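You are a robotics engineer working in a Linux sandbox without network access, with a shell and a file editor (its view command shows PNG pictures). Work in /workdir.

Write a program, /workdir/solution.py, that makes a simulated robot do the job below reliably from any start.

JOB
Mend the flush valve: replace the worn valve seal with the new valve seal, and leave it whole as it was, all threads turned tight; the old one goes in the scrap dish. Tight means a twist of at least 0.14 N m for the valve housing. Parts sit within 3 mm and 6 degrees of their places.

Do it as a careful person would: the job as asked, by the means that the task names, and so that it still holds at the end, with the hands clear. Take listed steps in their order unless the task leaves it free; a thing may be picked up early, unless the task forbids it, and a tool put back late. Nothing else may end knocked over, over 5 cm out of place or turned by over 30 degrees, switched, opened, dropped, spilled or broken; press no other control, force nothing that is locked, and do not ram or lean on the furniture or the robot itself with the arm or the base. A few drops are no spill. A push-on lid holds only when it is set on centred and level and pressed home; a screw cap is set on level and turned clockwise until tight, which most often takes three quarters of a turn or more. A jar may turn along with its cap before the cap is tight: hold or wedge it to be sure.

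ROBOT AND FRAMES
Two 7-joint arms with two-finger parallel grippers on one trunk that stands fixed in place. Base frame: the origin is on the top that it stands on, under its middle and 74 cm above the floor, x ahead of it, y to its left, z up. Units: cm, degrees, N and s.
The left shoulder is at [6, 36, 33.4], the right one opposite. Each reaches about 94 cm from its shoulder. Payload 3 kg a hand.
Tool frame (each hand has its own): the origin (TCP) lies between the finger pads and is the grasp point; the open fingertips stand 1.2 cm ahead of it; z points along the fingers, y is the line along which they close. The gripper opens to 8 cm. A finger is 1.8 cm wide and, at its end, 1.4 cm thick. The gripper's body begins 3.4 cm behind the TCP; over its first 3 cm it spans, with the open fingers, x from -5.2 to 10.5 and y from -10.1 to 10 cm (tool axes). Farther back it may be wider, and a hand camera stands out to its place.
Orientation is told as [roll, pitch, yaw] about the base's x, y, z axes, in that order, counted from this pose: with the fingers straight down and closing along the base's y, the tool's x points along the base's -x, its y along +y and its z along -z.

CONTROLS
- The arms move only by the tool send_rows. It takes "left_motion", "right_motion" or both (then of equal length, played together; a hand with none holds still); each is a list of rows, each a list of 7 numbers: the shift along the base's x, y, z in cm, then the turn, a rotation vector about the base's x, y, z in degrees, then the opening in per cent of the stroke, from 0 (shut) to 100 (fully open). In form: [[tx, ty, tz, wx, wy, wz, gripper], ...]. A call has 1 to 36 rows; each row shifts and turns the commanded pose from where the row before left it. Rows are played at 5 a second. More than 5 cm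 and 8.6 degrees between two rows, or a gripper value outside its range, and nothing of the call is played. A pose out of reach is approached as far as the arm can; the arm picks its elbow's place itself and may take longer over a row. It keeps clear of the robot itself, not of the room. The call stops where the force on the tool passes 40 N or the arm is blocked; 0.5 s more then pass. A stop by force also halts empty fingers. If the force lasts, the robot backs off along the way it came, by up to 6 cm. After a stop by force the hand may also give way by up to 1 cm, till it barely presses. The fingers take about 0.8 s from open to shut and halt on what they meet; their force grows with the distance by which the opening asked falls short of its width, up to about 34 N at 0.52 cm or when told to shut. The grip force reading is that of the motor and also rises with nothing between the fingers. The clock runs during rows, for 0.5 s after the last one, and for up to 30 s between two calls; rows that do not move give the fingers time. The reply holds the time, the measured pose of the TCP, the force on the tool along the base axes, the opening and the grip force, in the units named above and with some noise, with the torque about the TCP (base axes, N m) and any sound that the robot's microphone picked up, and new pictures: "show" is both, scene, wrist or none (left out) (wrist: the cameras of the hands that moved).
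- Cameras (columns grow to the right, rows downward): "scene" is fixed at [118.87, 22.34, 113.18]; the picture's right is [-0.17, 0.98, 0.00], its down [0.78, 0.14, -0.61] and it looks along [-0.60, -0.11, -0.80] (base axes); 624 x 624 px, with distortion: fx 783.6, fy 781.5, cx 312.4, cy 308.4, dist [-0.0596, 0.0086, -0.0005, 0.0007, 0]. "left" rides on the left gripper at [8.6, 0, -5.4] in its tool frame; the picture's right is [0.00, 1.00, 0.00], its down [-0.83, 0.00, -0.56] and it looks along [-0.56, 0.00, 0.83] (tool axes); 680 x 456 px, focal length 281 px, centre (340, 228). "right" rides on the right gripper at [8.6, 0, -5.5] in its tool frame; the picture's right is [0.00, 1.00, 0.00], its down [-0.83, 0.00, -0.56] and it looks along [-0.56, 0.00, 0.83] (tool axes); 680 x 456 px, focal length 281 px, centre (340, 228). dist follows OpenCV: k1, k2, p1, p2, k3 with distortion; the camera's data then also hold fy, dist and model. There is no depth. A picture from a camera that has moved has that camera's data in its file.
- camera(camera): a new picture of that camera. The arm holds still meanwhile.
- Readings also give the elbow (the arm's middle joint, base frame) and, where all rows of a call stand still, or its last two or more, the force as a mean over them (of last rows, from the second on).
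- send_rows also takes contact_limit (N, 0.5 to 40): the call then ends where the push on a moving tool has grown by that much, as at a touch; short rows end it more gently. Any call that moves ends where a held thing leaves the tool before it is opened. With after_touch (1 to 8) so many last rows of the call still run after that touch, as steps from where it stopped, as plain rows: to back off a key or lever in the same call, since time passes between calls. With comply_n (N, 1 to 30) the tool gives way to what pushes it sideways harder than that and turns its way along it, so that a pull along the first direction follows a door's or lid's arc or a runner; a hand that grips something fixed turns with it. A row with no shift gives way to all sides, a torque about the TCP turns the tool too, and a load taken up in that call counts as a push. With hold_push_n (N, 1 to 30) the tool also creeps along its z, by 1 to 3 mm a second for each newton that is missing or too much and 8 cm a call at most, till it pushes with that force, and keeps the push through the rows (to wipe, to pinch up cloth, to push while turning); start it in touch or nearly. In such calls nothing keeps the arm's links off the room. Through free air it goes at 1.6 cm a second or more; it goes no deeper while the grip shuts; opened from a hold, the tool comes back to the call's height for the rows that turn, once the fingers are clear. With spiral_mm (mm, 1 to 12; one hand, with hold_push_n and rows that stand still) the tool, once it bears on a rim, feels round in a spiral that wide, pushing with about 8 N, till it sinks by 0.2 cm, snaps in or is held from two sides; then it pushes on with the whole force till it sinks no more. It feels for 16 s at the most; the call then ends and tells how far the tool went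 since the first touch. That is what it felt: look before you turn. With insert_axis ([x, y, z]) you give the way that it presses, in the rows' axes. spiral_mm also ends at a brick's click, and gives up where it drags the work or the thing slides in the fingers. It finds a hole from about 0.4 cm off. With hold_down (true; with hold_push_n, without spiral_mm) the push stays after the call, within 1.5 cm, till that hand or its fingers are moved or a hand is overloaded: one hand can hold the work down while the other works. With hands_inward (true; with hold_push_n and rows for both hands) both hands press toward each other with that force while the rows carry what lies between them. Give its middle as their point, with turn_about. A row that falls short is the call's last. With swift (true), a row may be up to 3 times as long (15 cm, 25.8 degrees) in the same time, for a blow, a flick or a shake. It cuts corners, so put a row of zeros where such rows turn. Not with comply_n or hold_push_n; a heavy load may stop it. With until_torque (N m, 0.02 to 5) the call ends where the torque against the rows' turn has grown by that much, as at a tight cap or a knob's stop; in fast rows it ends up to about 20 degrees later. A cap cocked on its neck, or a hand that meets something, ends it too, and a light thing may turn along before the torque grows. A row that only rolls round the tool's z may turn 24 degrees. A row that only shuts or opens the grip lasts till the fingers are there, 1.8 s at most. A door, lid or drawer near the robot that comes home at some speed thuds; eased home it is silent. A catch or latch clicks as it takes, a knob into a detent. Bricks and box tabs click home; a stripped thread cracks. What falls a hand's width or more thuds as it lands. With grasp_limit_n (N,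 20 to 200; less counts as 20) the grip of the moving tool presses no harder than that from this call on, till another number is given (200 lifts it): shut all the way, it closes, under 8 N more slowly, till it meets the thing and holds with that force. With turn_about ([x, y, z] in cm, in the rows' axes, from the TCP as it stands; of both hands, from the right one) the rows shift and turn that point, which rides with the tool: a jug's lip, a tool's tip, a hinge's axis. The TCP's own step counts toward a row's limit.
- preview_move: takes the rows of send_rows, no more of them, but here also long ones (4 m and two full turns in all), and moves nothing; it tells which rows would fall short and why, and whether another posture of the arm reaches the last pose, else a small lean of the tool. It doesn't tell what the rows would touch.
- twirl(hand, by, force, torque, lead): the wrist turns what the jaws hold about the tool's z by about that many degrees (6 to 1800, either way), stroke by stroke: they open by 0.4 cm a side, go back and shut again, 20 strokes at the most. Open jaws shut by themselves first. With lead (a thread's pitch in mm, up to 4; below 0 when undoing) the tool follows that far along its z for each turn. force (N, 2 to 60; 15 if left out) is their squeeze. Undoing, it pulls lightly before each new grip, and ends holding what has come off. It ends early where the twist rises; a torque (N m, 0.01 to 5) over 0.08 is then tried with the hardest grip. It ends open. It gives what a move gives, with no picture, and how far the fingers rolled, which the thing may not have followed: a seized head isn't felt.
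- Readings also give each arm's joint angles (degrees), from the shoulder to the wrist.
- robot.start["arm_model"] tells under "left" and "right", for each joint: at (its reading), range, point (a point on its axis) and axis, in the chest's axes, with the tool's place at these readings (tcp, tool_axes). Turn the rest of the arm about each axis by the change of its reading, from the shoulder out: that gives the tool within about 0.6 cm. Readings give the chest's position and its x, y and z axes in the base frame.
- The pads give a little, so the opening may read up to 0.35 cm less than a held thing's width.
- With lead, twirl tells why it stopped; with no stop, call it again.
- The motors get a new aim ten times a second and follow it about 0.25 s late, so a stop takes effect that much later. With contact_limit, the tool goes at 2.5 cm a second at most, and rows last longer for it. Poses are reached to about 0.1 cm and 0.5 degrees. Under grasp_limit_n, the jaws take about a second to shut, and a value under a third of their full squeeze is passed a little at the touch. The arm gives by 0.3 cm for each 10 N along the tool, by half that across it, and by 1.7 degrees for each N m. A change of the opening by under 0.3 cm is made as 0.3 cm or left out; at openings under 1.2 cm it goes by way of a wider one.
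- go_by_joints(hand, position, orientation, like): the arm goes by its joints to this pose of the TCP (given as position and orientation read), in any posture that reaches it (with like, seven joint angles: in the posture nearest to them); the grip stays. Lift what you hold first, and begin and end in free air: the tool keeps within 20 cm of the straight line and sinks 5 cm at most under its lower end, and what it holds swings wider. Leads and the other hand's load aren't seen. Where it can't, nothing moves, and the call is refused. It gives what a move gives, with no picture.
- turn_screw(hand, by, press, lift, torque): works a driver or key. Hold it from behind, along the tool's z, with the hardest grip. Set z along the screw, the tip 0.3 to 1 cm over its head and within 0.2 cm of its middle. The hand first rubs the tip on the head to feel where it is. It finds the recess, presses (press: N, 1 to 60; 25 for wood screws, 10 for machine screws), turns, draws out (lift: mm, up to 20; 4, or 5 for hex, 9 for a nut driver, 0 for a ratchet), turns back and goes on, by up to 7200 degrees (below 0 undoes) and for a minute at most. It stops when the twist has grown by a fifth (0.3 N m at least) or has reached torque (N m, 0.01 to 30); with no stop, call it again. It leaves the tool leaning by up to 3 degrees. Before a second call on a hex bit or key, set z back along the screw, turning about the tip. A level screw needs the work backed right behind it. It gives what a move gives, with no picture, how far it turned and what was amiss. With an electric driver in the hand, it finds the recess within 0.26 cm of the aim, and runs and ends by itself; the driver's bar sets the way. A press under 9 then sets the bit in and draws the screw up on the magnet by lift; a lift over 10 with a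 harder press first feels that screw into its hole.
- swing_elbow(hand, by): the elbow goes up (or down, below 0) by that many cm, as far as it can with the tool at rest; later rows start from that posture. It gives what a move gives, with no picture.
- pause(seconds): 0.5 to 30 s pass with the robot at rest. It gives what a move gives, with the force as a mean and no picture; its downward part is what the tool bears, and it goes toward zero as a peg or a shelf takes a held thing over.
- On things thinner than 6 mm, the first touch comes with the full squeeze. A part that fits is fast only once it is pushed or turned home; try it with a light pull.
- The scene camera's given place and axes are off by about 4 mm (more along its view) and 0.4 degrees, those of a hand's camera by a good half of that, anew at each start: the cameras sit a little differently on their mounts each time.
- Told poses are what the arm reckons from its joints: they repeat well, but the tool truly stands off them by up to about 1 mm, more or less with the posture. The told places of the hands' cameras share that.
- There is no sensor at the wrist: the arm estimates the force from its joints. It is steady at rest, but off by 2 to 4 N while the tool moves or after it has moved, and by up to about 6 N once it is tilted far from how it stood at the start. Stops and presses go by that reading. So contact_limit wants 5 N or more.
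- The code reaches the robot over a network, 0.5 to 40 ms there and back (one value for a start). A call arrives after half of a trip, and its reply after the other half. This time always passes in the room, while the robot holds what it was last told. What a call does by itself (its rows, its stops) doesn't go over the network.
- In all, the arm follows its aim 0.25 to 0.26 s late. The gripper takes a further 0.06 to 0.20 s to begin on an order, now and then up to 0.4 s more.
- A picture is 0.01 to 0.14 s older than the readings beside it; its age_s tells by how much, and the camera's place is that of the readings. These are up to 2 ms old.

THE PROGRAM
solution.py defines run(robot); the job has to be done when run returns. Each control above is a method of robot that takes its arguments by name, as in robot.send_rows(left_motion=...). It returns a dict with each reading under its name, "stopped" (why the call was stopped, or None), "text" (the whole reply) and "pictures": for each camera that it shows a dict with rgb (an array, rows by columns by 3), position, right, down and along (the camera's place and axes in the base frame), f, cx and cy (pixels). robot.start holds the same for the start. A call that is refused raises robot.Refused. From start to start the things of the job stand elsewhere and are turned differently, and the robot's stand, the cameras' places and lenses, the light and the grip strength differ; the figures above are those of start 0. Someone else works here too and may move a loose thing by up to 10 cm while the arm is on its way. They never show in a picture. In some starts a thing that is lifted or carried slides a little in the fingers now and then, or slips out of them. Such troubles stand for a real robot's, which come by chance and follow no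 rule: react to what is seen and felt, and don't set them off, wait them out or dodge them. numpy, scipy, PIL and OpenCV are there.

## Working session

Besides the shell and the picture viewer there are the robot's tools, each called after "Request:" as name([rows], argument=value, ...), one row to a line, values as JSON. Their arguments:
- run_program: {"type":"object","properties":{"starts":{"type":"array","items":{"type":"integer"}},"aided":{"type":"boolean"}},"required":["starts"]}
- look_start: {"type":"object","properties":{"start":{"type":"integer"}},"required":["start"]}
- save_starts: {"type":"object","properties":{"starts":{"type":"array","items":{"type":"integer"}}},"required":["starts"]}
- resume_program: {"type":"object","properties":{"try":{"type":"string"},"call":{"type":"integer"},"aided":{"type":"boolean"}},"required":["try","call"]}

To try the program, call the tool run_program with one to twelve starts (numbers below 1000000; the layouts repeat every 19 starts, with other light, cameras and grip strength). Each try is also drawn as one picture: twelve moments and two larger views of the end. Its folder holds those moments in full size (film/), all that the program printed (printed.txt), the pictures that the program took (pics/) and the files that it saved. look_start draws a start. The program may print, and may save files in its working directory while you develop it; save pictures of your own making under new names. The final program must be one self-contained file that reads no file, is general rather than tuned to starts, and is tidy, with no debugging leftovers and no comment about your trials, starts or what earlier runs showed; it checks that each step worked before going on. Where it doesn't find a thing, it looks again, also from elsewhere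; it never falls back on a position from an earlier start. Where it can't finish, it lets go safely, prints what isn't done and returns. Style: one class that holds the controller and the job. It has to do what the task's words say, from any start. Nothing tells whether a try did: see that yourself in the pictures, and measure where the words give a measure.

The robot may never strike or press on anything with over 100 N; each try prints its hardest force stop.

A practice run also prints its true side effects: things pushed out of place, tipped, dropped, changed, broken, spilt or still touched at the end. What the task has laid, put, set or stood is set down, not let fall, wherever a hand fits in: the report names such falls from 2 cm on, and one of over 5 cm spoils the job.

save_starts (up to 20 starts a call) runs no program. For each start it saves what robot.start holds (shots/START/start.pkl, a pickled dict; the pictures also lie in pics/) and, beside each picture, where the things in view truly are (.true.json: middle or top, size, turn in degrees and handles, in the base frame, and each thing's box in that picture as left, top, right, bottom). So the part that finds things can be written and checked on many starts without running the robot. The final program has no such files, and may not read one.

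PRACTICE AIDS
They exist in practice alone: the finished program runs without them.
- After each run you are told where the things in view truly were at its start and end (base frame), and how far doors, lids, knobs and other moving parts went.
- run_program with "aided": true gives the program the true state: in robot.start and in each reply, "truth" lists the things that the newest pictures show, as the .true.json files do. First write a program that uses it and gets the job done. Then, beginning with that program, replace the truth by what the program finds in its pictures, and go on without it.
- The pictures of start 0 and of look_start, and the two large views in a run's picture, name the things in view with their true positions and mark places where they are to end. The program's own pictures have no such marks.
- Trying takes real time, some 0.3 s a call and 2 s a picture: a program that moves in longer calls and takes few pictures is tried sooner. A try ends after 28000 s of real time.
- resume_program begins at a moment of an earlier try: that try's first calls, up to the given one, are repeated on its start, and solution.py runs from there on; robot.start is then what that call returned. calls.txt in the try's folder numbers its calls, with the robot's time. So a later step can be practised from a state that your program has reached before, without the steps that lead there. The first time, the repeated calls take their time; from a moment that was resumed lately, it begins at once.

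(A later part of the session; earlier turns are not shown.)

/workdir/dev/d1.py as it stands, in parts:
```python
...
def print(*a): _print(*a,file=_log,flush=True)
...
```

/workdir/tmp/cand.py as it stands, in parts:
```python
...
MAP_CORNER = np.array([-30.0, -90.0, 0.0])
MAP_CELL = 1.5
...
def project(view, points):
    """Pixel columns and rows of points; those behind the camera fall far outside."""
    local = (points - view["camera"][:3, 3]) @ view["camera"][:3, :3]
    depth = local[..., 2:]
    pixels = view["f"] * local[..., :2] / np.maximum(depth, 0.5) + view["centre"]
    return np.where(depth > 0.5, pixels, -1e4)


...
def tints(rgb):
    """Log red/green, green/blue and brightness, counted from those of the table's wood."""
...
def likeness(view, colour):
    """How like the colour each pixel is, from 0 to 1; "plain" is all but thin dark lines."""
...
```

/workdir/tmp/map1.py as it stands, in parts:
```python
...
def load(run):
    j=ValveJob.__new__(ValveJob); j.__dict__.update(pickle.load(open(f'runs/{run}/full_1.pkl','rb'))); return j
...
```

```bash
cd /workdir && cat src/h_job.py | head -330; cat tmp/map1.py; cat dev/p7.py
```

```text
    # ------------------------------------------------------------------ the steps of the job

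    def survey(self):
        """Look over the table with both hands, find the things and map the rest."""
        for hand in HANDS:
            self.move(hand, lifted_to(self.aim[hand], 44))
        self.rest("left")
        views = []
        for shift in ((0, 0, 0), (8, 10, 4), (-6, 16, 0)):
            for hand in ("right", "left"):
                own = []
                for lookout in LOOKOUTS:
                    self.goes_to(hand, hand_pose(on_side(hand, np.add(lookout, shift)), AZIMUTHS, 34))
                    own.append(self.snap(hand))
                self.rest(hand)
                self.calibrate(hand, own)
                views += own
            missing = [name for name in ("valve", "seal", "dish") if not self.spot(views, name, (35, 0), 55)]
            if not missing:
                self.things["tray"], self.home = self.things["seal"], self.things["valve"]
                return self.chart(views)
        raise RuntimeError(f"the {missing[0]} is nowhere to be seen")

    def shift_valve(self, targets, keep_yaw):
        """Carry the valve to the first of these poses that a hand gets to with room to spare."""
        def ease(option):
            return min(option["margin"], 1.5)

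        def plan():
            options = (self.carry_option("valve", target, LEANS, keep_yaw) for target in targets)
            return max(filter(None, options), key=ease, default=None)

        hand, options = self.carrying("valve") or self.pick("valve", plan), []
        for turns in ((0,) if keep_yaw else AZIMUTHS, (-8, 8, -16, 16)):
            ways = [option for target in targets for option in self.put_options(hand, target, turns)]
            options += sorted(ways, key=ease, reverse=True)
        self.set_down(hand, (self.travel(options)["path"][-1] @ self.loads[hand]["grip"])[:3, 3])

    def homes(self):
        """The poses in which the valve counts as standing in its place, the very one first."""
        return [self.home, *shifted(self.home, 2.5 * heading(AZIMUTHS[::3]))]

    def make_room(self, in_the_way=False):
        """Move the valve if the hands cannot work on it where it stands, and it can be lifted."""
        def gets_there(target):
            return self.put_options(carrier, target) if carrier else self.carry_option("valve", target, LEANS)

        carrier = self.carrying("valve")
        if not carrier and (any(self.loads.values()) or "housing" in self.stack and self.screwed < 200):
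            return
        here = -1.0 if carrier or in_the_way else self.elbow_room(self.place("valve"))
        sites = []
        for target in self.free_spots("valve", (42, 0), 16)[:40] if here < 0.5 else ():
            margin = self.elbow_room(target[:3, 3])
            if margin > here + 1 and gets_there(target):
                sites.append((margin, target))
                if margin > 2.5:
                    break
        if sites:
            self.shift_valve([max(sites, key=lambda site: site[0])[1]], False)
        elif carrier:
            self.shift_valve(self.homes(), False)

    def over_valve(self, plan):
        """Bring a hand over the valve by the first of the options that a plan gives."""
        def best():
            self.make_room()
            return first(plan())

        return self.hover("valve", best)

    def meet(self, part):
        """Bring the hand that is to hold the valve near it while a part is pulled off.

        Tells that hand, its azimuth, and the balls of its arm along the way that it is to go.
        """
        hold = self.over_valve(lambda: self.pairing(part, self.place("valve")))
        holder = hold["hand"]
        trace, _ = self.follow(holder, self.joints(holder)[None], hold["path"][None])
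        return holder, AZIMUTHS[hold["number"]], self.balls(holder, trace[0])

    def join(self, hand, part, azimuth, other):
        """Bring the pulling hand over a part, clear of the holding arm, and look; tells its option."""
        paths = self.partner_paths(part, self.place("valve"), azimuth)
        option = self.travel(self.options(hand, paths, other, skip=("valve",), close_work=True))
        self.confirm(hand, "valve")
        return option

    def hold_valve(self, hand, azimuth, kind, height):
        """From behind the valve, grip its housing or its rod with a level hand."""
        self.jaws(hand, GRIPS[kind][1] + 2)
        _, behind, goal = holder_poses(self.place("valve"), azimuth, height)
        self.move(hand, behind, 2)
        self.move(hand, shifted(goal, -4.5 * heading(azimuth)), 2)
        self.creep(hand, goal)
        self.close_on(hand, kind)

    def leave_rod(self, hand, azimuth):
        self.jaws(hand, 1.6)
        self.move(hand, holder_poses(self.place("valve"), azimuth, self.aim[hand][2, 3])[1], 1.5)

    def leave_housing(self, hand, azimuth):
        """Open the holding hand; should the valve go along with a pad, strip that off downwards."""
        self.jaws(hand, 8)
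        for _ in range(4):
            if self.look(OTHER[hand], "valve") < 0.6:
                return self.withdraw(hand)
            self.feel(hand, lifted_to(self.aim[hand], 5.4), 28, 0.2)
            self.bear(hand, 0)
            self.move(hand, shifted(self.aim[hand], -1.5 * heading(azimuth)))
        raise RuntimeError(f"the valve clings to the {hand} hand")

    def pull_button(self):
        """One hand holds the housing down while the other pulls the button off."""
        if "button" in self.stack:
            holder, azimuth, swept = self.meet("button")
            hand = OTHER[holder]
            self.move(holder, holder_poses(self.place("valve"), azimuth, 7)[1], 2)
            pull = self.join(hand, "button", azimuth, swept)
            self.hold_valve(holder, azimuth, "housing", 7)
            self.grasp(pull, "valve", "button", SEATS["button"])
            if self.markings is None:
                self.markings = markings(self.snap(hand), self.goal_of("button"))
            grip = np.linalg.inv(self.pose(hand)) @ self.goal_of("button")
            self.nudge(hand, 4.5, 0.15)
            self.expect(hand, "button")
            self.aim[hand] = self.pose(hand)
            self.take(hand, "button", self.aim[hand] @ grip)
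            del self.stack["button"]
            self.withdraw(hand)
            self.leave_housing(holder, azimuth)
        self.put_aside("button")

    def put_aside(self, part):
        hand = self.carrying(part)
        if hand:
            self.rest(OTHER[hand])
            self.park(hand)

    def stroke(self, hand, degrees, push, rate):
        """Turn the gripped housing while pressing the valve on the table, and follow the thread.

        Tells how far the base has turned along, which it does once the twist beats its friction.
        """
        start, before = self.aim[hand], self.things["valve"]
        self.bear(hand, push)
        goal = turned(self.aim[hand], degrees)
        stopped = self.send(hand, line(self.aim[hand], goal, turn_step=rate), until_torque=0.7)
        if stopped and "torque" not in stopped:
            raise RuntimeError(f"the {hand} hand was stopped in a turn: {stopped}")
        went = turn_between(start, self.aim[hand])[2]
        self.bear(hand, 0)
        self.jaws(hand, 8)
        centred = self.look(hand, "valve") < 0.5  # then the fingers will draw it back to their axis
        along = wrapped(yaw_of(self.things["valve"]) - yaw_of(before) - went / 2, 180) + went / 2
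        axis = before if centred else self.things["valve"]
        self.things["valve"] = make_pose(axis[:3, 3], turned(before, along)[:3, :3])
        self.screwed = max(self.screwed + along - went, -360)
        self.stack["housing"] = SEATS["housing"] + THREAD_RISE * np.clip(1 - self.screwed / THREAD, 0, 1)
        return along

    def regrip(self, hand, azimuth):
        """Turn the open hand round the housing to this azimuth, and grip again."""
        self.aim[hand] = self.pose(hand)
        goal = grip_pose("housing", self.place("valve") + UP * self.stack["housing"], azimuth)
        self.glide(hand, line(self.aim[hand], goal, turn_step=20))
        self.move(hand, goal)
        self.close_on(hand, "housing")

    def unscrew_housing(self):
        """Turn the housing off, pressing the valve on the table so that it does not turn along."""
        if "housing" in self.stack:
            option = self.over_valve(lambda: self.twist_options(self.place("valve")))
            hand, azimuth = option["hand"], stance(option["path"][0])[0]
            self.grasp(option, "valve", "housing", self.stack["housing"])
            for count in range(16):
                if self.screwed > THREAD - 20:
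                    self.stroke(hand, 40, 33 if count else 24, 5)
                else:
                    self.stroke(hand, STROKE, 8, 16)
                self.regrip(hand, azimuth)
                if self.screwed < -30:
                    loose = shifted(self.things["valve"], UP * self.stack["housing"])
                    self.take(hand, "housing", turned(loose, THREAD - self.screwed))
                    if not self.valve_follows(hand, 1.5):
                        break
                    self.loads[hand] = None
                    self.nudge(hand, -1.5)
                    self.screwed = 100
            else:
                raise RuntimeError("the housing does not come off")
            del self.stack["housing"]
            self.screwed = 0
            self.move(hand, shifted(self.aim[hand], UP * 14), 1)
        self.put_aside("housing")

    def lift_plunger(self):
        """Draw the plunger, with the float on it, off the rod."""
        def seated():
            return shifted(self.things["valve"], UP * self.stack["plunger"])

        if "plunger" in self.stack:
            option = self.over_valve(lambda: self.grip_options("plunger", seated()))
            hand = option["hand"]
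            self.grasp(option, "valve", "plunger", self.stack["plunger"])
            self.take(hand, "plunger", seated())
            rise = ROD_TIP + 4 - self.stack.pop("plunger")
            self.move(hand, shifted(self.aim[hand], UP * rise), 1)
        self.put_aside("plunger")

    def press_seal(self, option, height, force):
        """Press a seal down the rod with the fingertips, which sets it level; tells where it got."""
        hand, (azimuth, lean) = option["hand"], stance(option["path"][0])
        over_foot = GRIPS["seal"][2] + np.dot((FINGERTIPS, 0.95), heading(lean)[:2])
        pose = grip_pose("seal", self.place("valve"), azimuth, lean)
        self.jaws(hand, 1.5)
        for z in (ROD_TIP + 1.6, ROD_TIP + 0.4):
            self.move(hand, lifted_to(pose, z + over_foot), 2)
        self.feel(hand, lifted_to(pose, height + over_foot), force, 0.2)
        self.bear(hand, 0)
        reached = self.pose(hand)[2, 3] - over_foot
        self.withdraw(hand)
        return reached

    def draw_seal(self, hand, height):
        """Draw the gripped worn seal up the rod to this height, allowing for how both arms give."""
        over_foot = self.pose(hand)[2, 3] - self.stack["worn seal"]
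        self.stack["worn seal"] = height
        for _ in range(5):
            short = height + over_foot - self.push(hand) / HOLD_STIFFNESS - self.pose(hand)[2, 3]
            if short < 0.2:
                break
            self.nudge(hand, short, 0.2)
        self.bear(hand, 0)
        self.stack["worn seal"] = self.pose(hand)[2, 3] - over_foot
        self.expect(hand, "worn seal")
        if self.stack["worn seal"] < min(height - 0.8, ROD_TIP):
            raise RuntimeError("the worn seal does not come up the rod")

    def pull_worn_seal(self):
        """Draw the worn seal up the rod, which the other hand holds first above and then below it."""
        if "worn seal" not in self.stack:
            return
        holder, azimuth, swept = self.meet("worn seal")
        hand, seat = OTHER[holder], SEATS["worn seal"]
        pull = self.join(hand, "worn seal", azimuth, swept)
        if self.stack["worn seal"] != seat:
            reached = self.press_seal(pull, seat - 1.8, 30)
            if reached < seat - 0.7:
                self.lose(hand, "worn seal")
            self.stack["worn seal"] = max(reached, seat)
        self.grasp(pull, "valve", "worn seal", self.stack["worn seal"])
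        self.hold_valve(holder, azimuth, "base", ROD_TIP - 0.9)
        self.draw_seal(hand, seat + 1.8)
        self.jaws(hand, 5.3)
        self.aim[hand] = self.pose(hand)  # clear of the seat, the pads can take more of the seal
        self.nudge(hand, self.stack["worn seal"] + 0.75 - self.aim[hand][2, 3])
        self.close_on(hand, "worn seal")
        grip = np.linalg.inv(self.pose(hand)) @ shifted(self.things["valve"], UP * self.stack["worn seal"])
        self.draw_seal(hand, 9.2)
        self.leave_rod(holder, azimuth)
        self.hold_valve(holder, azimuth, "base", 7)
        self.draw_seal(hand, ROD_TIP + 2.5)
        self.aim[hand] = self.pose(hand)
        self.take(hand, "worn seal", self.aim[hand] @ grip)
        del self.stack["worn seal"]
        self.withdraw(hand)
        self.withdraw(holder)

    def scrap_worn_seal(self):
        """Lay the worn seal in the dish, by way of the table if that hand cannot get there."""
        def plan():
            return self.handiest(self.put_options(hand, self.goal_of("worn seal"), skip=("dish",)))

        def scrapped():
            return self.gap("worn seal", "dish") < 3.5

        hand = self.carrying("worn seal")
        if hand:
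            self.rest(OTHER[hand])
            if not plan():
                self.park(hand)
        elif scrapped():
            return
        hand = self.fetch("worn seal", lambda: self.onward_option("worn seal"))
        self.hover("dish", plan)
        azimuth, lean = stance(self.aim[hand])
        self.set_down(hand, self.goal_of("worn seal")[:3, 3] - heading(azimuth) * lean / 45)
        if not scrapped():
            raise RuntimeError("the worn seal is not in the dish")

    def bring(self, part, keep_yaw=False):
        """Carry a part to over the rod, if asked and if possible turned as it sat; tells the hand."""
        def pick_plan():
            return self.carry_option(part, self.goal_of(part), keep_yaw=keep_yaw) or self.onward_option(part)

        def put_plan():
            ways = [self.put_options(hand, self.goal_of(part), turns, 18 - SEATS[part], ("valve",))
                    for turns in (((0,), AZIMUTHS) if keep_yaw else (AZIMUTHS,))]
            return self.handiest(first(filter(None, ways)) or [])

        self.make_room()
        hand = self.fetch(part, pick_plan)
        self.hover("valve", put_plan)
        return hand

    def near_tip(self, hand, shift=0.0):
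        """Bring the load down to just over the tip of the rod, provided that it still sits well."""
        load = self.loads[hand]
        if np.linalg.norm(load["slide"]) + abs(self.width(hand) - load["width"]) > 0.35:
            raise RuntimeError(f"the {load['name']} has slid in the fingers")
        for height in (1.4, 0.8, 0.4):
            self.move(hand, self.tool_over(hand, self.place("valve") + shift + UP * (ROD_TIP + height)), 0.5)

    def foot_height(self, hand):
        return (self.pose(hand) @ self.loads[hand]["grip"])[2, 3]

    def sink(self, hand, height, limit, step=0.15):
        """Lower the load's foot to this height, unless it takes too much; tells where it got."""
        drop = self.foot_height(hand) - height
        self.feel(hand, shifted(self.aim[hand], -UP * drop), limit, step)
        self.nudge(hand, 0)
        return self.foot_height(hand)

    def thread_on(self, hand, height, force):
        """Get the load over the tip of the rod down to this height, feeling round if it catches."""
        if self.sink(hand, height - force / 2 / STIFFNESS, force) < height + 0.4:
            return
        self.bear(hand, 2)
import sys,glob,pickle,time; sys.path.insert(0,'tmp')
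from cand import *
np.set_printoptions(precision=2,suppress=True,linewidth=200)
def load(run):
    j=ValveJob.__new__(ValveJob); j.__dict__.update(pickle.load(open(f'runs/{run}/full_1.pkl','rb'))); return j
if __name__=='__main__':
  ims=[]
  for run in sys.argv[1:]:
    j=load(run)
    h=((j.free_space<=0).sum(2)*MAP_CELL/28*255).clip(0,255).astype(np.uint8)
    im=cv2.applyColorMap(h,cv2.COLORMAP_JET); im[(h==0)]=(200,200,200); im[(j.inland<=8)&(h==0)]=(130,130,130); im[j.inland==0]=0
    im=cv2.resize(im,None,fx=5,fy=5,interpolation=cv2.INTER_NEAREST)
    P=lambda p:tuple((((np.array(p[:2])-MAP_CORNER[:2])/MAP_CELL+.5)*5).astype(int)[::-1].tolist())
    for n,p in j.things.items(): cv2.circle(im,P(p[:3,3]),int(THING_POSTS[n][0][0]/1.5*5),(0,0,0),1)
    for x,y,r,_ in TRUNK_POSTS: cv2.circle(im,P((x,y)),int(r/1.5*5),(255,255,255),1)
    for t in j.free_spots('valve',(42,0),16)[:40]:
        m=j.elbow_room(t[:3,3]); cv2.circle(im,P(t[:3,3]),3,(0,160,0) if m>0 else (255,0,255),-1)
    ims.append(im[60:400])
  cv2.imwrite('tmp/map.png',np.vstack([np.hstack(ims[:2]),np.hstack(ims[2:4])]))
def main(j):
    j.save(0); j.carry_out(j.survey); j.save(1)
    v=j.place('valve'); _print(v, j.elbow_room(v))
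    _print([(lean,[(o['hand'],round(o['margin'],2)) for o in j.grip_options('valve',j.things['valve'],lean)[:2]]) for lean in LEANS])
    _print(len(j.free_spots('valve',(42,0),16)),[round(j.elbow_room(t[:3,3]),1) for t in j.free_spots('valve',(42,0),16)[:40]])
```

```bash
cd /workdir && ls runs/069_start135 | head -40; cat dev/d1.py; cat src/a_head.py | sed -n 1,140p
```

```text
calls.txt
film
film.png
full_0.pkl
full_1.pkl
log.txt
pics
printed.txt
solution.py
state_0.pkl
state_1.pkl
v007.pkl
v010.pkl
v013.pkl
v018.pkl
v021.pkl
v024.pkl

import pickle, time, glob, traceback
np.set_printoptions(precision=2,suppress=True,linewidth=200)
_log=open('log.txt','w'); _print=print
def print(*a): _print(*a,file=_log,flush=True)
TRUE={"valve":"valve base","seal":"new valve seal","worn seal":"worn valve seal","plunger":"valve plunger","housing":"valve housing","button":"flush button","dish":"scrap dish"}
class Proxy:
    def __init__(s,robot): s.r=robot; s.start=robot.start; s.Refused=robot.Refused; s.n=0; s.truth={}; s.upd(robot.start)
    def upd(s,r):
        for t in (r.get('truth') or []):
            if t['name'] not in s.truth or 'foot_top_z' in t: s.truth[t['name']]=t
    def __getattr__(s,k):
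        def f(**a):
            try: r=getattr(s.r,k)(**a)
            except s.Refused as e: print('  REFUSED',k,str(e)[:200]); raise
            s.n+=1; s.upd(r)
            if k=='preview_move':
                if 'short' in r['text']: print('  PREVIEW',r['text'][:300])
            elif k!='camera':
                h='left' if 'left_motion' in a or a.get('hand')=='left' else 'right'
                ex=' '.join(l for l in r['text'].split('\n') if not l.startswith(("left_","right_","chest","clock","left joints","right joints","stops so","head pan")))
                o={x:(np.round(y).astype(int).tolist() if x=='like' else y) for x,y in a.items() if not x.endswith(('motion','position','orientation','hand'))}
                print(f"   .{s.n} {r['clock']:.0f}s {h[0]} {len(a.get(h+'_motion',[]))} {o or ''} p{r[h+'_position']} o{r[h+'_orientation']} f{r[h+'_force']} tz{r[h+'_ft_torque'][2]} w{r[h+'_gripper_width']} {ex[:260]}")
            return r
        return f
class Dev(ValveJob):
    def tr(s,name):
        t=s.robot.truth.get(TRUE.get(name))
        if not t or 'foot_top_z' not in t: return None
        return np.array([*t['centre'][:2],t['foot_top_z'][0]]),t['yaw'],t['tilt']
    def snap(s,hand):
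        v=super().snap(hand)
        pickle.dump(dict({k:x for k,x in v.items() if k!='tint'},truth=dict(s.robot.truth),things=dict(s.things),stack=dict(s.stack),loads=pickle.loads(pickle.dumps(s.loads)),width=s.width(hand)),open(f'v{s.robot.n:03d}.pkl','wb'))
        return v
    def spot(s,views,name,around,radius):
        ok=super().spot(views,name,around,radius)
        t=s.tr(name)
        if ok: print(f'  spot#{s.robot.n}',name,radius,s.place(name),round(yaw_of(s.things[name]),1),*(('err',s.place(name)-t[0],'yaw',t[1],'tilt',t[2]) if t else ()))
        else: print(f'  spot#{s.robot.n}',name,radius,'NOT FOUND',t)
        return ok
    def showload(s,view,tag):
        l=s.loads[view['hand']]; p=view['tool']@l['grip']; t=s.tr(l['name'])
        print(f'  {tag}#{s.robot.n}',l['name'],p[:3,3],'up',p[:2,2],*(('err',p[:3,3]-t[0],'yaw',round(yaw_of(p)),t[1],'tilt',t[2]) if t else ()))
    def learn_load(s,view): super().learn_load(view); s.showload(view,'learn')
    def check_load(s,view): super().check_load(view); s.showload(view,'check')
    def stroke(s,h,d,p,r):
        a=super().stroke(h,d,p,r); print('  stroke',d,p,'along',round(a,1),'screwed',round(s.screwed),'housing',s.tr('housing')); return a
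    def change_posture(s,o):
        print('  POSTURE',o['hand'],s.joints(o['hand']),'->',np.round(o['trace'][0])); r=super().change_posture(o); print("  ->",s.joints(o["hand"]),r); return r
    def key(s,r): return (r['clock'],*r['left_joint angles'],*r['right_joint angles'])
    def save(s,k,tag=''):
        s.step=k
        pickle.dump((s.key(s.reading),k,s.robot.n,s.robot.truth,{a:b for a,b in s.__dict__.items() if a not in('robot','reading')}),open(f'state_{k}{tag}.pkl','wb'))
        if not tag: pickle.dump(dict(s.__dict__,robot=None,reading={a:b for a,b in s.reading.items() if a!='pictures'}),open(f'full_{k}.pkl','wb'))
    def recover(s):
        if hasattr(s,'step'): s.save(s.step,f'_r{s.robot.n}')
        pickle.dump(dict(s.__dict__,robot=None,reading={a:b for a,b in s.reading.items() if a!='pictures'}),open(f'full_r{s.robot.n}.pkl','wb')); super().recover()
def run(robot):
    p=Proxy(robot); first=0
    if robot.start['clock']>0:
        j=Dev.__new__(Dev); j.robot=p; j.reading=dict(robot.start); best=None
        for f in sorted(glob.glob('/workdir/runs/*/state_*.pkl'))[::-1]:
            d=pickle.load(open(f,'rb')); e=np.abs(np.subtract(d[0],j.key(robot.start)))[1:].max()+.1*abs(d[0][0]-robot.start['clock'])
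            if best is None or e<best[0]: best=(e,f,d)
        print('resume',best[:2]); _,first,p.n,p.truth,state=best[2]; j.lost=[]; j.shunned=[]; j.tilts={}; j.markings=None; j.dice=np.random.default_rng(0); j.__dict__.update(state)
        if '_r' in best[1].split('/')[-1] and 'main' not in globals(): any(j.attempt(j.recover) for _ in range(3))
    else: j=Dev(p)
    if 'main' in globals(): return main(j)
    for k,(title,step) in enumerate(j.steps()):
        if k<first: continue
        j.save(k); print('STEP',k,title,'call',p.n,'t',j.reading['clock'])
        try: ok=j.carry_out(step)
        except Exception:
            print(traceback.format_exc()); _print(traceback.format_exc()[-300:]); ok=False
        if not ok: _print('FAILED',title); print('FAILED',title); break
    for c in ('scene','left','right'): p.camera(camera=c)
    print('END',*[(n,*j.tr(n)) for n in TRUE if j.tr(n)])
"""Mend the flush valve: strip it, change its seal and build it up again.

Lengths are in cm, angles in degrees, forces in N; poses are 4 x 4 matrices in the base frame.
"""
import itertools

import cv2
import numpy as np
from scipy import ndimage
from scipy.spatial.transform import Rotation

HANDS = ("left", "right")
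OTHER = {"left": "right", "right": "left"}
SIDEWAYS = np.array([0.0, 1.0, 0.0])
UP = np.array([0.0, 0.0, 1.0])
FINGERS_DOWN = np.diag([-1.0, 1.0, -1.0])
AZIMUTHS = np.arange(0.0, 360.0, 15.0)
FINGERTIPS = 1.25  # how far they stand ahead of the grasp point
STIFFNESS = 21.0  # N for each cm that the arm and the pads give along the tool
HOLD_STIFFNESS = 33.0  # the same for a level hand that holds the valve down
UNEASE = np.array([0.003, 0.008, 0.006, 0.004, 0.005, 0.003, 0.004])  # a degree off mid-range
REST = (25.0, 66.0, 46.0)  # where the left hand waits; the right one waits opposite
LOOKOUTS = [(24.0, 8.0, 46.0), (55.0, 5.0, 44.0), (52.0, 42.0, 44.0)]

# Balls that cover the right wrist and hand (the left is their mirror image):
# x, y, z in the tool frame, and radius.
HAND_BALLS = np.array(
    [(0, 0, -b, 4.9) for b in (13.5, 19, 25)]
    + [(0, y, -b, 2.4) for y in (-8, -4, 0, 4, 8) for b in (5.4, 8.5)]
    + [(0, y, -b, 1.4) for y in (-4.8, 4.8) for b in (0, 2.5)]
    + [(0, -7, -13, 2.8), (-4, 0, -6, 2.2), (9.3, 0, -6.3, 2.0), (5.5, 0, -8, 1.2)])
# Upright cylinders that cover the trunk and the arms' columns: x, y, radius, top.
TRUNK_POSTS = [(1, 0, 7.5, 16), (-3, 0, 3.0, 120),
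               (6, 36, 7, 36), (1, 36, 11, 8), (6, -36, 7, 36), (1, -36, 11, 8)]
KEEP_OUT = [(6, 36, 9.8, 13), (6, -36, 9.8, 13)]  # the berth that the arms give their columns
# The same for the things of the job: radius, top.
THING_POSTS = {"valve": [(6.6, 1.1), (2.9, 14.3)], "dish": [(7.2, 2.2)], "tray": [(7.2, 1.1)],
               "seal": [(2.2, 1.8)], "worn seal": [(2.2, 1.8)], "button": [(2.1, 1.9)],
               "housing": [(2.9, 10.2)], "plunger": [(2.2, 6.4)], "base": [(2.9, 3.4), (0.5, 13.8)]}

# The map of the table top: corner, cell size and number of cells along x, y and z.
MAP_CORNER = np.array([-30.0, -90.0, 0.0])
MAP_CELL = 1.5
MAP_SHAPE = (88, 121, 32)
TALLEST = 28.0  # taken as the height of whatever cannot be seen over


def first(items):
    return next(iter(items), None)


def cross_matrix(axis):
    return np.cross(np.eye(3), axis)


def spin(axis, degrees):
    """Rotation matrices about one unit axis."""
    k = cross_matrix(axis)
    angle = np.radians(np.asarray(degrees, float))[..., None, None]
    return np.eye(3) + np.sin(angle) * k + (1 - np.cos(angle)) * (k @ k)


def apply(matrix, vector):
    return (matrix @ np.asarray(vector)[..., None])[..., 0]


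def transposed(matrix):
    return np.swapaxes(matrix, -1, -2)


def wrapped(degrees, period=360):
    return (degrees + period / 2) % period - period / 2


def heading(azimuth):
    return apply(spin(UP, azimuth), np.array([1.0, 0.0, 0.0]))


def at_height(place, z):
    return np.array([place[0], place[1], z], float)


def make_pose(position, rotation):
    position, rotation = np.asarray(position, float), np.asarray(rotation, float)
    pose = np.zeros(np.broadcast_shapes(position.shape[:-1], rotation.shape[:-2]) + (4, 4))
    pose[..., :3, :3], pose[..., :3, 3], pose[..., 3, 3] = rotation, position, 1
    return pose


def hand_pose(position, azimuth, lean=0.0):
    """The hand leans from upright till it points along the azimuth; its camera is on that side."""
    return make_pose(position, spin(UP, azimuth + 180) @ spin(SIDEWAYS, lean) @ FINGERS_DOWN)


def stance(pose):
    """The azimuth and the lean of a hand."""
    azimuth = np.degrees(np.arctan2(pose[1, 1], pose[0, 1])) + 90
    return azimuth, np.degrees(np.arctan2(pose[:3, 2] @ heading(azimuth), -pose[2, 2]))


def roll_pitch_yaw(pose):
    """The orientation of a hand as the robot tells it."""
    turn = pose[:3, :3] @ FINGERS_DOWN
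    yaw = np.degrees(np.arctan2(turn[1, 0], turn[0, 0]))
    rest = spin(UP, -yaw) @ turn
    return [*np.degrees(np.arctan2(-rest[[1, 2], [2, 0]], rest[[1, 0], [1, 0]])).tolist(), float(yaw)]


def on_side(hand, point):
    return np.multiply(point, (1, 1 if hand == "left" else -1, 1))


def shifted(pose, shift):
    return make_pose(pose[..., :3, 3] + shift, pose[..., :3, :3])


def lifted_to(pose, z):
    return shifted(pose, UP * (z - pose[2, 3]))


def turn_between(first, second):
    return Rotation.from_matrix(second[:3, :3] @ first[:3, :3].T).as_rotvec(degrees=True)


def mismatch(first, second):
    """How far poses are apart, a turn of 4 degrees counting as about 1 cm."""
    return np.linalg.norm((first - second)[..., :3, :], axis=-2) @ (10, 10, 0, 1)


def line(first, second, step=4.0, turn_step=8.0):
    """Evenly spaced poses from just after the first up to the second."""
    shift, turn = second[:3, 3] - first[:3, 3], turn_between(first, second)
    count = int(np.ceil(max(np.linalg.norm(shift) / step, np.linalg.norm(turn) / turn_step, 1)))
    part = np.arange(1, count + 1)[:, None] / count
    turns = Rotation.from_rotvec(part * turn, degrees=True).as_matrix()
    return make_pose(first[:3, 3] + part * shift, turns @ first[:3, :3])


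def polyline(*poses):
    return np.concatenate([poses[0][None]] + [line(a, b) for a, b in zip(poses, poses[1:])])
```

```bash
cd /workdir && cat src/f_plan.py; cat src/z_run.py; cat src/i_run.py
```

```text
    # ------------------------------------------------------------------ choosing how and where

    def place(self, name):
        return self.things[name][:3, 3]

    def gap(self, name, other):
        """How far apart two things stand, middle to middle."""
        return np.linalg.norm((self.place(name) - self.place(other))[:2])

    def floor_at(self, name, place, rim=0.0):
        """The height at which a loose part rests at a place: on the table, or on the valve's plate."""
        if name not in SEATS or "valve" not in self.things:
            return 0.0
        on_valve = np.linalg.inv(self.things["valve"]) @ [*place[:2], 0, 1]
        return PLATE[2] * (abs(on_valve[:2]) < PLATE[:2] + rim).all()

    def either_hand(self, paths, hands=HANDS, **conditions):
        """Options for these paths while the other hand waits, the easiest first."""
        options = [option for hand in hands
                   for option in self.options(hand, paths, self.resting[OTHER[hand]], **conditions)]
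        return sorted(options, key=self.effort)

    def askew(self, name):
        """Whether a part leans or lies on its side."""
        return self.tilts.get(name, 0) % 180 != 0

    def grip_kind(self, name):
        if self.askew(name):
            return "lying " + name
        return "base" if name == "valve" and "housing" not in self.stack else name

    def grip_options(self, name, pose, lean=0.0, hands=HANDS):
        """Ways to grip a thing that stands in this pose, numbered by their turn about it."""
        on_rod = pose[2, 3] > 2
        turns = (0, 180) if self.askew(name) else AZIMUTHS
        grips = grip_pose(self.grip_kind(name), pose[:3, 3], np.add(yaw_of(pose), turns), lean)
        paths = [down_to(grip, 18 - pose[2, 3] if on_rod else 12) for grip in grips]
        if name != "valve" and not on_rod and np.linalg.norm(pose[:3, 3] - self.place("valve")) < 9:
            return self.options_by_valve(name, pose[2, 3], paths, hands)
        under = "valve" if on_rod else "dish" if name == "worn seal" else "tray"
        return self.either_hand(paths, hands, skip=(name, under))

    def options_by_valve(self, name, floor, paths, hands):
        """Those for a part on the valve's plate, or beside it with room for the fingertips.

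        The valve's place is well known, so the hand may come closer to it than to other things.
        """
        def fingers_fit(grip):
            reach = (GRIPS[self.grip_kind(name)][1] / 2 + 1.8) * grip[:3, 1]
            return all(self.floor_at(name, grip[:3, 3] + side * reach, 0.8) < floor + 0.5 for side in (-1, 1))

        posts = [(*self.place("valve")[:2], radius - 0.7, height + top)
                 for part, height in self.stack.items() for radius, top in THING_POSTS[part]]
        options = self.either_hand(paths, hands, skip=(name, "valve", "tray"), posts=posts)
        return [option for option in options if fingers_fit(option["path"][-1])]

    def lift_option(self, name):
        """A way to lift a loose part, with the hand leaning no more than it must."""
        most = 55 if self.grip_kind(name) == "lying seal" else 48
        options = [(self.effort(option) + abs(lean) / 10, option) for lean in (0, 20, 35, 42, most, -20)
                   for option in self.grip_options(name, self.things[name], lean)[:1]]
        return min(options, key=lambda item: item[0])[1] if options else None

    def carry_option(self, name, target, leans=(0,), keep_yaw=False):
        """The way to grip a loose thing so that the same hand can stand it at the target."""
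        starts = []
        for lean in leans:
            ends = {(end["hand"], end["number"] * keep_yaw): end
                    for end in self.grip_options(name, target, lean)[::-1]}
            for start in self.grip_options(name, self.things[name], lean):
                if end := ends.get((start["hand"], start["number"] * keep_yaw)):
                    cost = self.effort(start) - end["merit"] + lean / 25
                    starts.append((cost, dict(start, margin=min(start["margin"], end["margin"]))))
        return min(starts, key=lambda item: item[0])[1] if starts else None

    def goal_of(self, part):
        """Where a part is to end."""
        if part == "worn seal":
            return shifted(self.things["dish"], UP * TRAY_FLOOR)
        return shifted(self.things["valve"], UP * SEATS[part])

    def onward_option(self, part):
        return self.carry_option(part, self.goal_of(part), (0, 20, 40) if part == "worn seal" else (0,))

    def twist_options(self, place):
        """Ways to come down on the housing and turn it by a stroke, anticlockwise."""
        grips = grip_pose("valve", at_height(place, 0), AZIMUTHS)
        paths = [np.concatenate([down_to(grip, 16), line(grip, turned(grip, STROKE), turn_step=24)])
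                 for grip in grips]
        return self.either_hand(paths, skip=("valve",))

    def partner_paths(self, part, place, azimuth):
        """How the pulling hand may come down on a part, given the azimuth of the holding hand."""
        turns, lean = ((-40, -20, 0, 20, 40), 0) if part == "button" else ((160, 180, 200), 45)
        return [down_to(grip_pose(part, at_height(place, SEATS[part]), azimuth + turn, lean), 21 - SEATS[part])
                for turn in turns]

    def pairing(self, part, place):
        """The best options for one hand to hold the valve at a place while the other pulls a part."""
        close = dict(skip=("valve",), close_work=True)
        paths = [polyline(*holder_poses(place, azimuth, 7), holder_poses(place, azimuth, 12.9)[2])
                 for azimuth in AZIMUTHS]
        pairs = []
        for hand in HANDS:
            for hold in self.options(hand, paths, **close):
                partner = self.partner_paths(part, place, AZIMUTHS[hold["number"]])
                for pull in self.options(OTHER[hand], partner, self.balls(hand, hold["trace"][::2]), **close):
                    pairs.append((dict(hold, other=self.balls(pull["hand"], pull["trace"])), pull))
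        return max(pairs, key=lambda pair: pair[0]["merit"] + pair[1]["merit"], default=())

    def elbow_room(self, place):
        """The least margin of the work that is still to be done on a valve at this place."""
        pairs = [self.pairing(part, place) for part in ("button", "worn seal") if part in self.stack]
        twists = self.twist_options(place)
        if not (all(pairs) and twists):
            return -1.0
        return min([max(twist["margin"] for twist in twists)] + [o["margin"] for pair in pairs for o in pair])

    def free_spots(self, name, near, wanted, hands=HANDS):
        """Bare places before the trunk within reach of these hands, the roomiest and nearest first."""
        cells = np.argwhere(self.inland > 8)
        spots = np.pad(cells * MAP_CELL, ((0, 0), (0, 1))) + MAP_CORNER
        spots = spots[spots[:, 0] > 14]
        room = self.room(spots, skip=(name,))
        for hand in hands:
            room[abs(np.linalg.norm((spots - self.arms[hand]["points"][0])[:, :2], axis=1) - 53) > 28] = 0
        merits = np.minimum(room, wanted) - 0.15 * np.linalg.norm(spots - at_height(near, 0), axis=1)
        chosen = []
        for i in np.argsort(-merits):
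            if room[i] > THING_POSTS[name][0][0] + 3 and all(np.linalg.norm(spots[i] - s) > 4 for s in chosen):
                chosen.append(spots[i])
        return make_pose(np.reshape(chosen, (-1, 3)), np.eye(3))


def run(robot):
    ValveJob(robot).work()

    # ------------------------------------------------------------------ running the job

    def attempt(self, action, *arguments):
        """Do something; tells whether it worked, and prints why if it did not."""
        try:
            action(*arguments)
        except (RuntimeError, LookupError, ValueError, self.robot.Refused) as setback:
            print(f"Setback: {setback}")
            return False
        return True

    def unhook(self, hand):
        """Leave a push-fit part on the rod if it is caught there, so as not to carry the valve off."""
        if hand not in (self.carrying("seal"), self.carrying("button")):
            return
        self.aim[hand] = self.pose(hand)
        foot = (self.aim[hand] @ self.loads[hand]["grip"])[:3, 3] - self.place("valve")
        if np.hypot(*foot[:2]) < 1 and foot[2] < ROD_TIP + 1:
            self.bear(hand, 0)
            if self.valve_follows(hand, 1.2):
                self.leave_on(hand, self.sink(hand, SEATS["button"] - 1, 6))

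    def clear_round(self, part):
        """Take away what a fallen part leans on, or what leaves no way to it, and look for it anew."""
        for _ in range(3):
            gap, neighbour = min((self.gap(name, part), name) for name in ("valve", *LYING)
                                 if name in self.things and name != part)
            if neighbour != "valve" and (gap < 4.5 or gap < 11 and self.lift_option(part) is None):
                self.park(self.pick(neighbour, lambda: self.lift_option(neighbour)))
            elif gap < 11 and self.lift_option(part) is None:
                self.make_room(in_the_way=True)
            else:
                return
            self.hunt("left" if self.place(part)[1] > 0 else "right", part)

    def find_lost(self):
        """Find whatever is lost, the latest first, and see how it rests."""
        while self.lost:
            hand, name = self.lost[-1]
            loose = not self.caught_on_rod(hand, name)
            if loose:
                self.hunt(hand, name)
            if loose and name in SEATS:
                self.clear_round(name)
            self.lost.pop()
            if loose and name in TILTS:
                self.examine(name)

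    def recover(self):
        """Take the hands clear, find and set right whatever is lost, and free them for a new grip."""
        for hand in sorted(HANDS, key=lambda hand: stance(self.pose(hand))[1] < 70):
            self.unhook(hand)
            self.withdraw(hand)
        for _ in range(4):
            self.find_lost()
            for part in SEATS:
                if part not in self.tilts:
                    self.put_aside(part)
            if not self.tilts:
                return
            self.set_right(first(self.tilts))
        raise RuntimeError("a part that has fallen over does not stay on its foot")

    def carry_out(self, step):
        """Do a step, and after a setback try it anew; tells whether it is done."""
        self.shunned.clear()
        for _ in range(10):
            known = len(self.shunned)
            if self.attempt(step):
                return True
            if len(self.shunned) == known:
                self.shunned.clear()
            if not any(self.attempt(self.recover) for _ in range(3)):
                break
        return False

    def work(self):
        steps = self.steps()
        for done, (_, step) in enumerate(steps):
            if not self.carry_out(step):
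                if self.carrying("valve"):
                    self.attempt(self.make_room)
                self.attempt(self.clear_hands)
                print("Not done: " + "; ".join(title for title, _ in steps[done:]) + ".")
                return
        print("The flush valve is mended.")
```

```bash
cd /workdir && cp tmp/final_068.py tmp/cand.py && cat > tmp/ph1.py <<'E'
import sys,glob,pickle; sys.path.insert(0,'tmp')
from cand import *
from map1 import load
run=sys.argv[1]; j=load(run)
solid=j.free_space<=0
lab,n=ndimage.label(solid[...,0],np.ones((3,3)))
for i in range(1,n+1):
    c=np.argwhere(lab==i)*MAP_CELL+MAP_CORNER[:2]
    print(i,len(c),c.min(0),c.max(0),'h',solid[lab==i].sum(1).max()*MAP_CELL,'inland',j.inland[lab==i].min(),j.inland[lab==i].max())
ims=[]
for f in sorted(glob.glob(f'runs/{run}/v*.pkl')):
    v=pickle.load(open(f,'rb')); v['tint']=tints(v['rgb']); v['camera']=v['tool']@j.mounts[v['hand']]@v['on_hand']
    im=v['rgb'].copy(); w=cv2.medianBlur(likeness(v,'wood'),5)>0.5
    im[~w]=im[~w]*0.6+np.array([0,0,100])*0.4
    c=np.pad(np.argwhere(solid[...,0])*MAP_CELL,((0,0),(0,1)))+MAP_CORNER
    for p in project(v,c):
        if np.isfinite(p).all() and abs(p).max()<2000: cv2.circle(im,tuple(int(x) for x in p),1,(255,0,0),-1)
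    ims.append(im)
cv2.imwrite('tmp/ph.png',np.vstack([np.hstack(ims[:3]),np.hstack(ims[3:6])])[...,::-1])
E
python tmp/ph1.py 069_start135
```

```text
1 248 [22.5 55.5] [55.5 72. ] h 28.5 inland 3.0 19.5
2 397 [ 31.5 -24. ] [60. 21.] h 28.5 inland 13.5 40.5
3 10 [ 36.  -52.5] [ 40.5 -48. ] h 28.5 inland 3.0 7.5
```

View /workdir/tmp/ph.png

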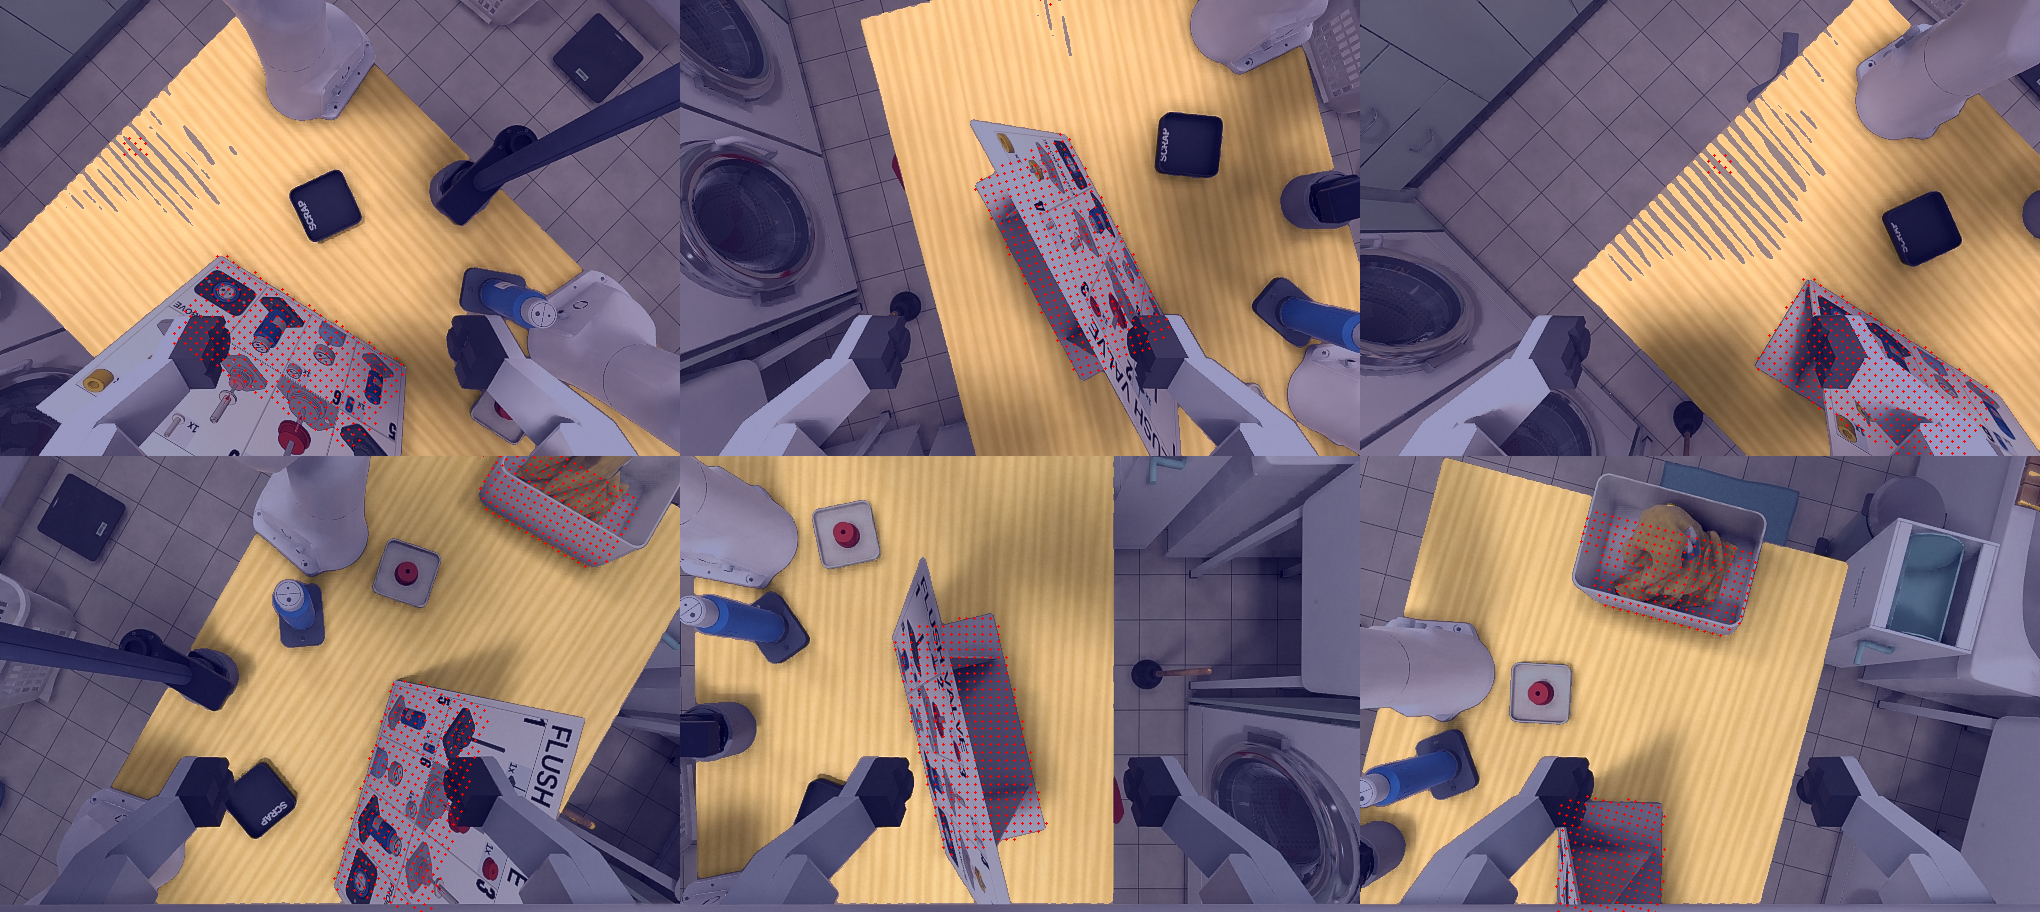

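```bash
cd /workdir && grep -n "wood" src/*.py; sed -n 1,110p src/a_view.py; cat > tmp/ph2.py <<'E'
import sys,glob,pickle; sys.path.insert(0,'tmp')
from cand import *
v=pickle.load(open('runs/069_start135/v013.pkl','rb')); v['tint']=tints(v['rgb'])
w=likeness(v,'wood')
for x in range(360,380): print(v['rgb'][190,x], np.round(w[190,x],2), [np.round(t[190,x],3) for t in v['tint']] if isinstance(v['tint'],(list,tuple)) else v['tint'][190,x] if not isinstance(v['tint'],dict) else '')
E
python tmp/ph2.py
```

```text
src/a_view.py:17:    """Log red/green, green/blue and brightness, counted from those of the table's wood."""
src/a_view.py:24:    wood = np.abs(sample[:, :2] - (reds[red], yellows[yellow])).max(1) < 0.05
src/a_view.py:25:    return tint - np.median(sample[wood] if wood.any() else sample, axis=0)
src/a_xmodels.py:4:COLOURS = {"wood": ((0.0, 0.0, -0.2), (0.07, 0.09, 1.5)),
src/e_see.py:36:        """Map the table: space is free wherever a camera has seen bare wood through it."""
src/e_see.py:40:            wood = ndimage.distance_transform_edt(cv2.medianBlur(likeness(view, "wood"), 5) > 0.5)
src/e_see.py:42:            clear |= lookup(wood, project(view, cells)) * depth / view["f"] > 0.7
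src/e_see.py:83:            if max(lookup(likeness(view, "wood"), project(view, ring)).mean() for view in views) < 0.4:


def project(view, points):
    """Pixel columns and rows of points; those behind the camera fall far outside."""
    local = (points - view["camera"][:3, 3]) @ view["camera"][:3, :3]
    depth = local[..., 2:]
    pixels = view["f"] * local[..., :2] / np.maximum(depth, 0.5) + view["centre"]
    return np.where(depth > 0.5, pixels, -1e4)


def lookup(image, pixels, outside=0.0):
    flat = pixels.reshape(-1, 2).T[::-1]
    return ndimage.map_coordinates(image, flat, order=1, cval=outside).reshape(pixels.shape[:-1])


def tints(rgb):
    """Log red/green, green/blue and brightness, counted from those of the table's wood."""
    logs = np.log(cv2.GaussianBlur(rgb.astype(np.float32), (0, 0), 0.7) + 6)
    tint = logs @ np.array([[1, 0, 0.5], [-1, 1, 0.3], [0, -1, 0.2]], np.float32)
    sample = tint[::2, ::2].reshape(-1, 3)
    counts, reds, yellows = np.histogram2d(sample[:, 0], sample[:, 1], 40, [(0, 0.4), (0.1, 0.5)])
    counts = ndimage.gaussian_filter(counts, 1.5) * np.exp(15 * yellows[:-1])
    red, yellow = np.unravel_index(counts.argmax(), counts.shape)
    wood = np.abs(sample[:, :2] - (reds[red], yellows[yellow])).max(1) < 0.05
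    return tint - np.median(sample[wood] if wood.any() else sample, axis=0)


def likeness(view, colour):
    """How like the colour each pixel is, from 0 to 1; "plain" is all but thin dark lines."""
    if colour not in view and colour == "plain":
        lines = cv2.morphologyEx(view["tint"][..., 2], cv2.MORPH_BLACKHAT, np.ones((9, 9), np.uint8))
        view[colour] = 1 - np.minimum(lines / 0.35, 1)
    elif colour not in view:
        middle, spread = np.array(COLOURS[colour], np.float32)
        view[colour] = 1 / (1 + (((np.maximum(view["tint"], -1.3) - middle) / spread) ** 2).sum(2) ** 2)
    return view[colour]


def placed(pose, points):
    return points @ pose[:3, :3].T + pose[:3, 3]


def body(*rings, stretch=(0.0, 0.0)):
    """The corners of a round body from its rings (radius, height), stretched to a rounded box."""
    around = heading(np.arange(5.0, 360.0, 10.0))
    return np.concatenate([radius * around + np.sign(around) * (*stretch, 0) + z * UP for radius, z in rings])


def box(xs, ys, zs):
    return np.array(list(itertools.product(xs, ys, zs)))


def finger_solids(width):
    """The pads and the fingers behind them, in the tool frame."""
    pad = box((-0.95, 0.95), (0, 0.86), (-0.45, 0.95))
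    link = np.vstack([box((-0.95, 0.95), (0.86, 1.3), (-0.45, 0.95)), box((-1.1, 1.1), (1.5, 2.5), (-3.4, -2))])
    return [(corners + SIDEWAYS * width / 2) * (1, side, 1) for corners in (pad, link) for side in (1, -1)]


def cover(mask, view, points):
    pixels = project(view, points)
    if pixels.min() > -1e4:
        cv2.fillConvexPoly(mask, cv2.convexHull(np.round(pixels).astype(np.int32)), 1)


def outlines(view, solids, pose):
    """For each coloured solid: the points of its outline that are in sight, and their ways out.

    Solids come top first, so that each may hide those that follow.
    """
    hidden = view["hidden"].copy()
    for colour, corners in solids:
        pixels = project(view, placed(pose, corners))
        if colour and pixels.min() > -1e4:
            order = cv2.convexHull(pixels.astype(np.float32), returnPoints=False)[:, 0]
            order = np.append(order, order[0])
            sides = np.diff(pixels[order], axis=0)
            lengths = np.linalg.norm(sides, axis=1) + 1e-9
            along = np.append(0, np.cumsum(lengths))
            side, part = np.divmod(np.interp((np.arange(OUTLINE_POINTS) + 0.5) / OUTLINE_POINTS,
                                             along / along[-1], np.arange(len(along))), 1)
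            side, part = side.astype(int), part[:, None]
            points = (1 - part) * corners[order[side]] + part * corners[order[side + 1]]
            normals = sides[side, ::-1] * (1, -1) / lengths[side, None]
            spots = project(view, placed(pose, points))[:, None] + normals[:, None] * [[-3], [0], [3]]
            seen = lookup(hidden, spots, 1).max(1) == 0
            yield colour, points[seen], normals[seen]
        cover(hidden, view, placed(pose, corners))


def small_motion(change):
    """A shift and a turn; a unit of turn moves what is 5 cm from the axis by 1 cm."""
    return make_pose(change[..., :3], Rotation.from_rotvec(change[..., 3:] / 5).as_matrix())


def fit(views, solids, pose, freedoms, reach=1.5):
    """Draw a model onto its outline in the pictures, moving it only in the ways given."""
    nudges = small_motion(0.01 * np.asarray(freedoms, float))
    steps = np.linspace(-2, 2, 21)
    middles = (steps[1:] + steps[:-1]) / 2
    for span in np.append(np.geomspace(reach, 0.1, 7), [0.1] * 3):
        system, pull = np.eye(len(nudges)) * 0.3, np.zeros(len(nudges))
        for view in views:
            scale = view["f"] / np.linalg.norm(pose[:3, 3] - view["camera"][:3, 3])
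            radius = max(span * scale, 1.6)
            for colour, points, normals in outlines(view, solids, pose):
                pixels = project(view, placed(pose, points))
                across = pixels[:, None] + radius * steps[:, None] * normals[:, None]
                drops = np.maximum(-np.diff(lookup(likeness(view, colour), across, np.nan)), 0)
                drops = np.nan_to_num(drops) * np.exp(-middles ** 2 / 2)
[254 206 141] 0.86 [-0.04096437 -0.00257635  0.18737793]
[255 211 146] 0.74 [-0.05028844 -0.00759697  0.19193697]
[252 210 146] 0.55 [-0.06234431 -0.01717663  0.19751883]
[254 216 154] 0.32 [-0.07923532 -0.03073788  0.21115398]
[255 221 158] 0.17 [-0.09806752 -0.03742266  0.22450018]
[255 227 163] 0.1 [-0.11537337 -0.04069185  0.2349639 ]
[255 228 164] 0.08 [-0.12212777 -0.04175997  0.2389965 ]
[255 227 163] 0.1 [-0.11625361 -0.03919888  0.234653  ]
[254 220 156] 0.16 [-0.09971881 -0.03390074  0.22410774]
[255 217 154] 0.29 [-0.08270097 -0.02932835  0.2159276 ]
[255 214 150] 0.45 [-0.06890559 -0.02069378  0.20790339]
[255 212 147] 0.63 [-0.05759597 -0.01072693  0.19775438]
[252 207 142] 0.77 [-0.04864573 -0.00248718  0.18809986]
[255 208 143] 0.83 [-0.04382253 -0.00288343  0.18867207]
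[254 208 144] 0.79 [-0.04668498 -0.00757217  0.19048548]
[253 210 146] 0.63 [-0.05778718 -0.01155949  0.19535542]
[254 215 150] 0.39 [-0.0745523  -0.01783991  0.2054658 ]
[253 218 154] 0.22 [-0.0916326  -0.02839518  0.2163744 ]
[254 222 159] 0.13 [-0.10683227 -0.03762627  0.22789955]
[255 227 163] 0.09 [-0.1198051  -0.04132652  0.2374425 ]
```

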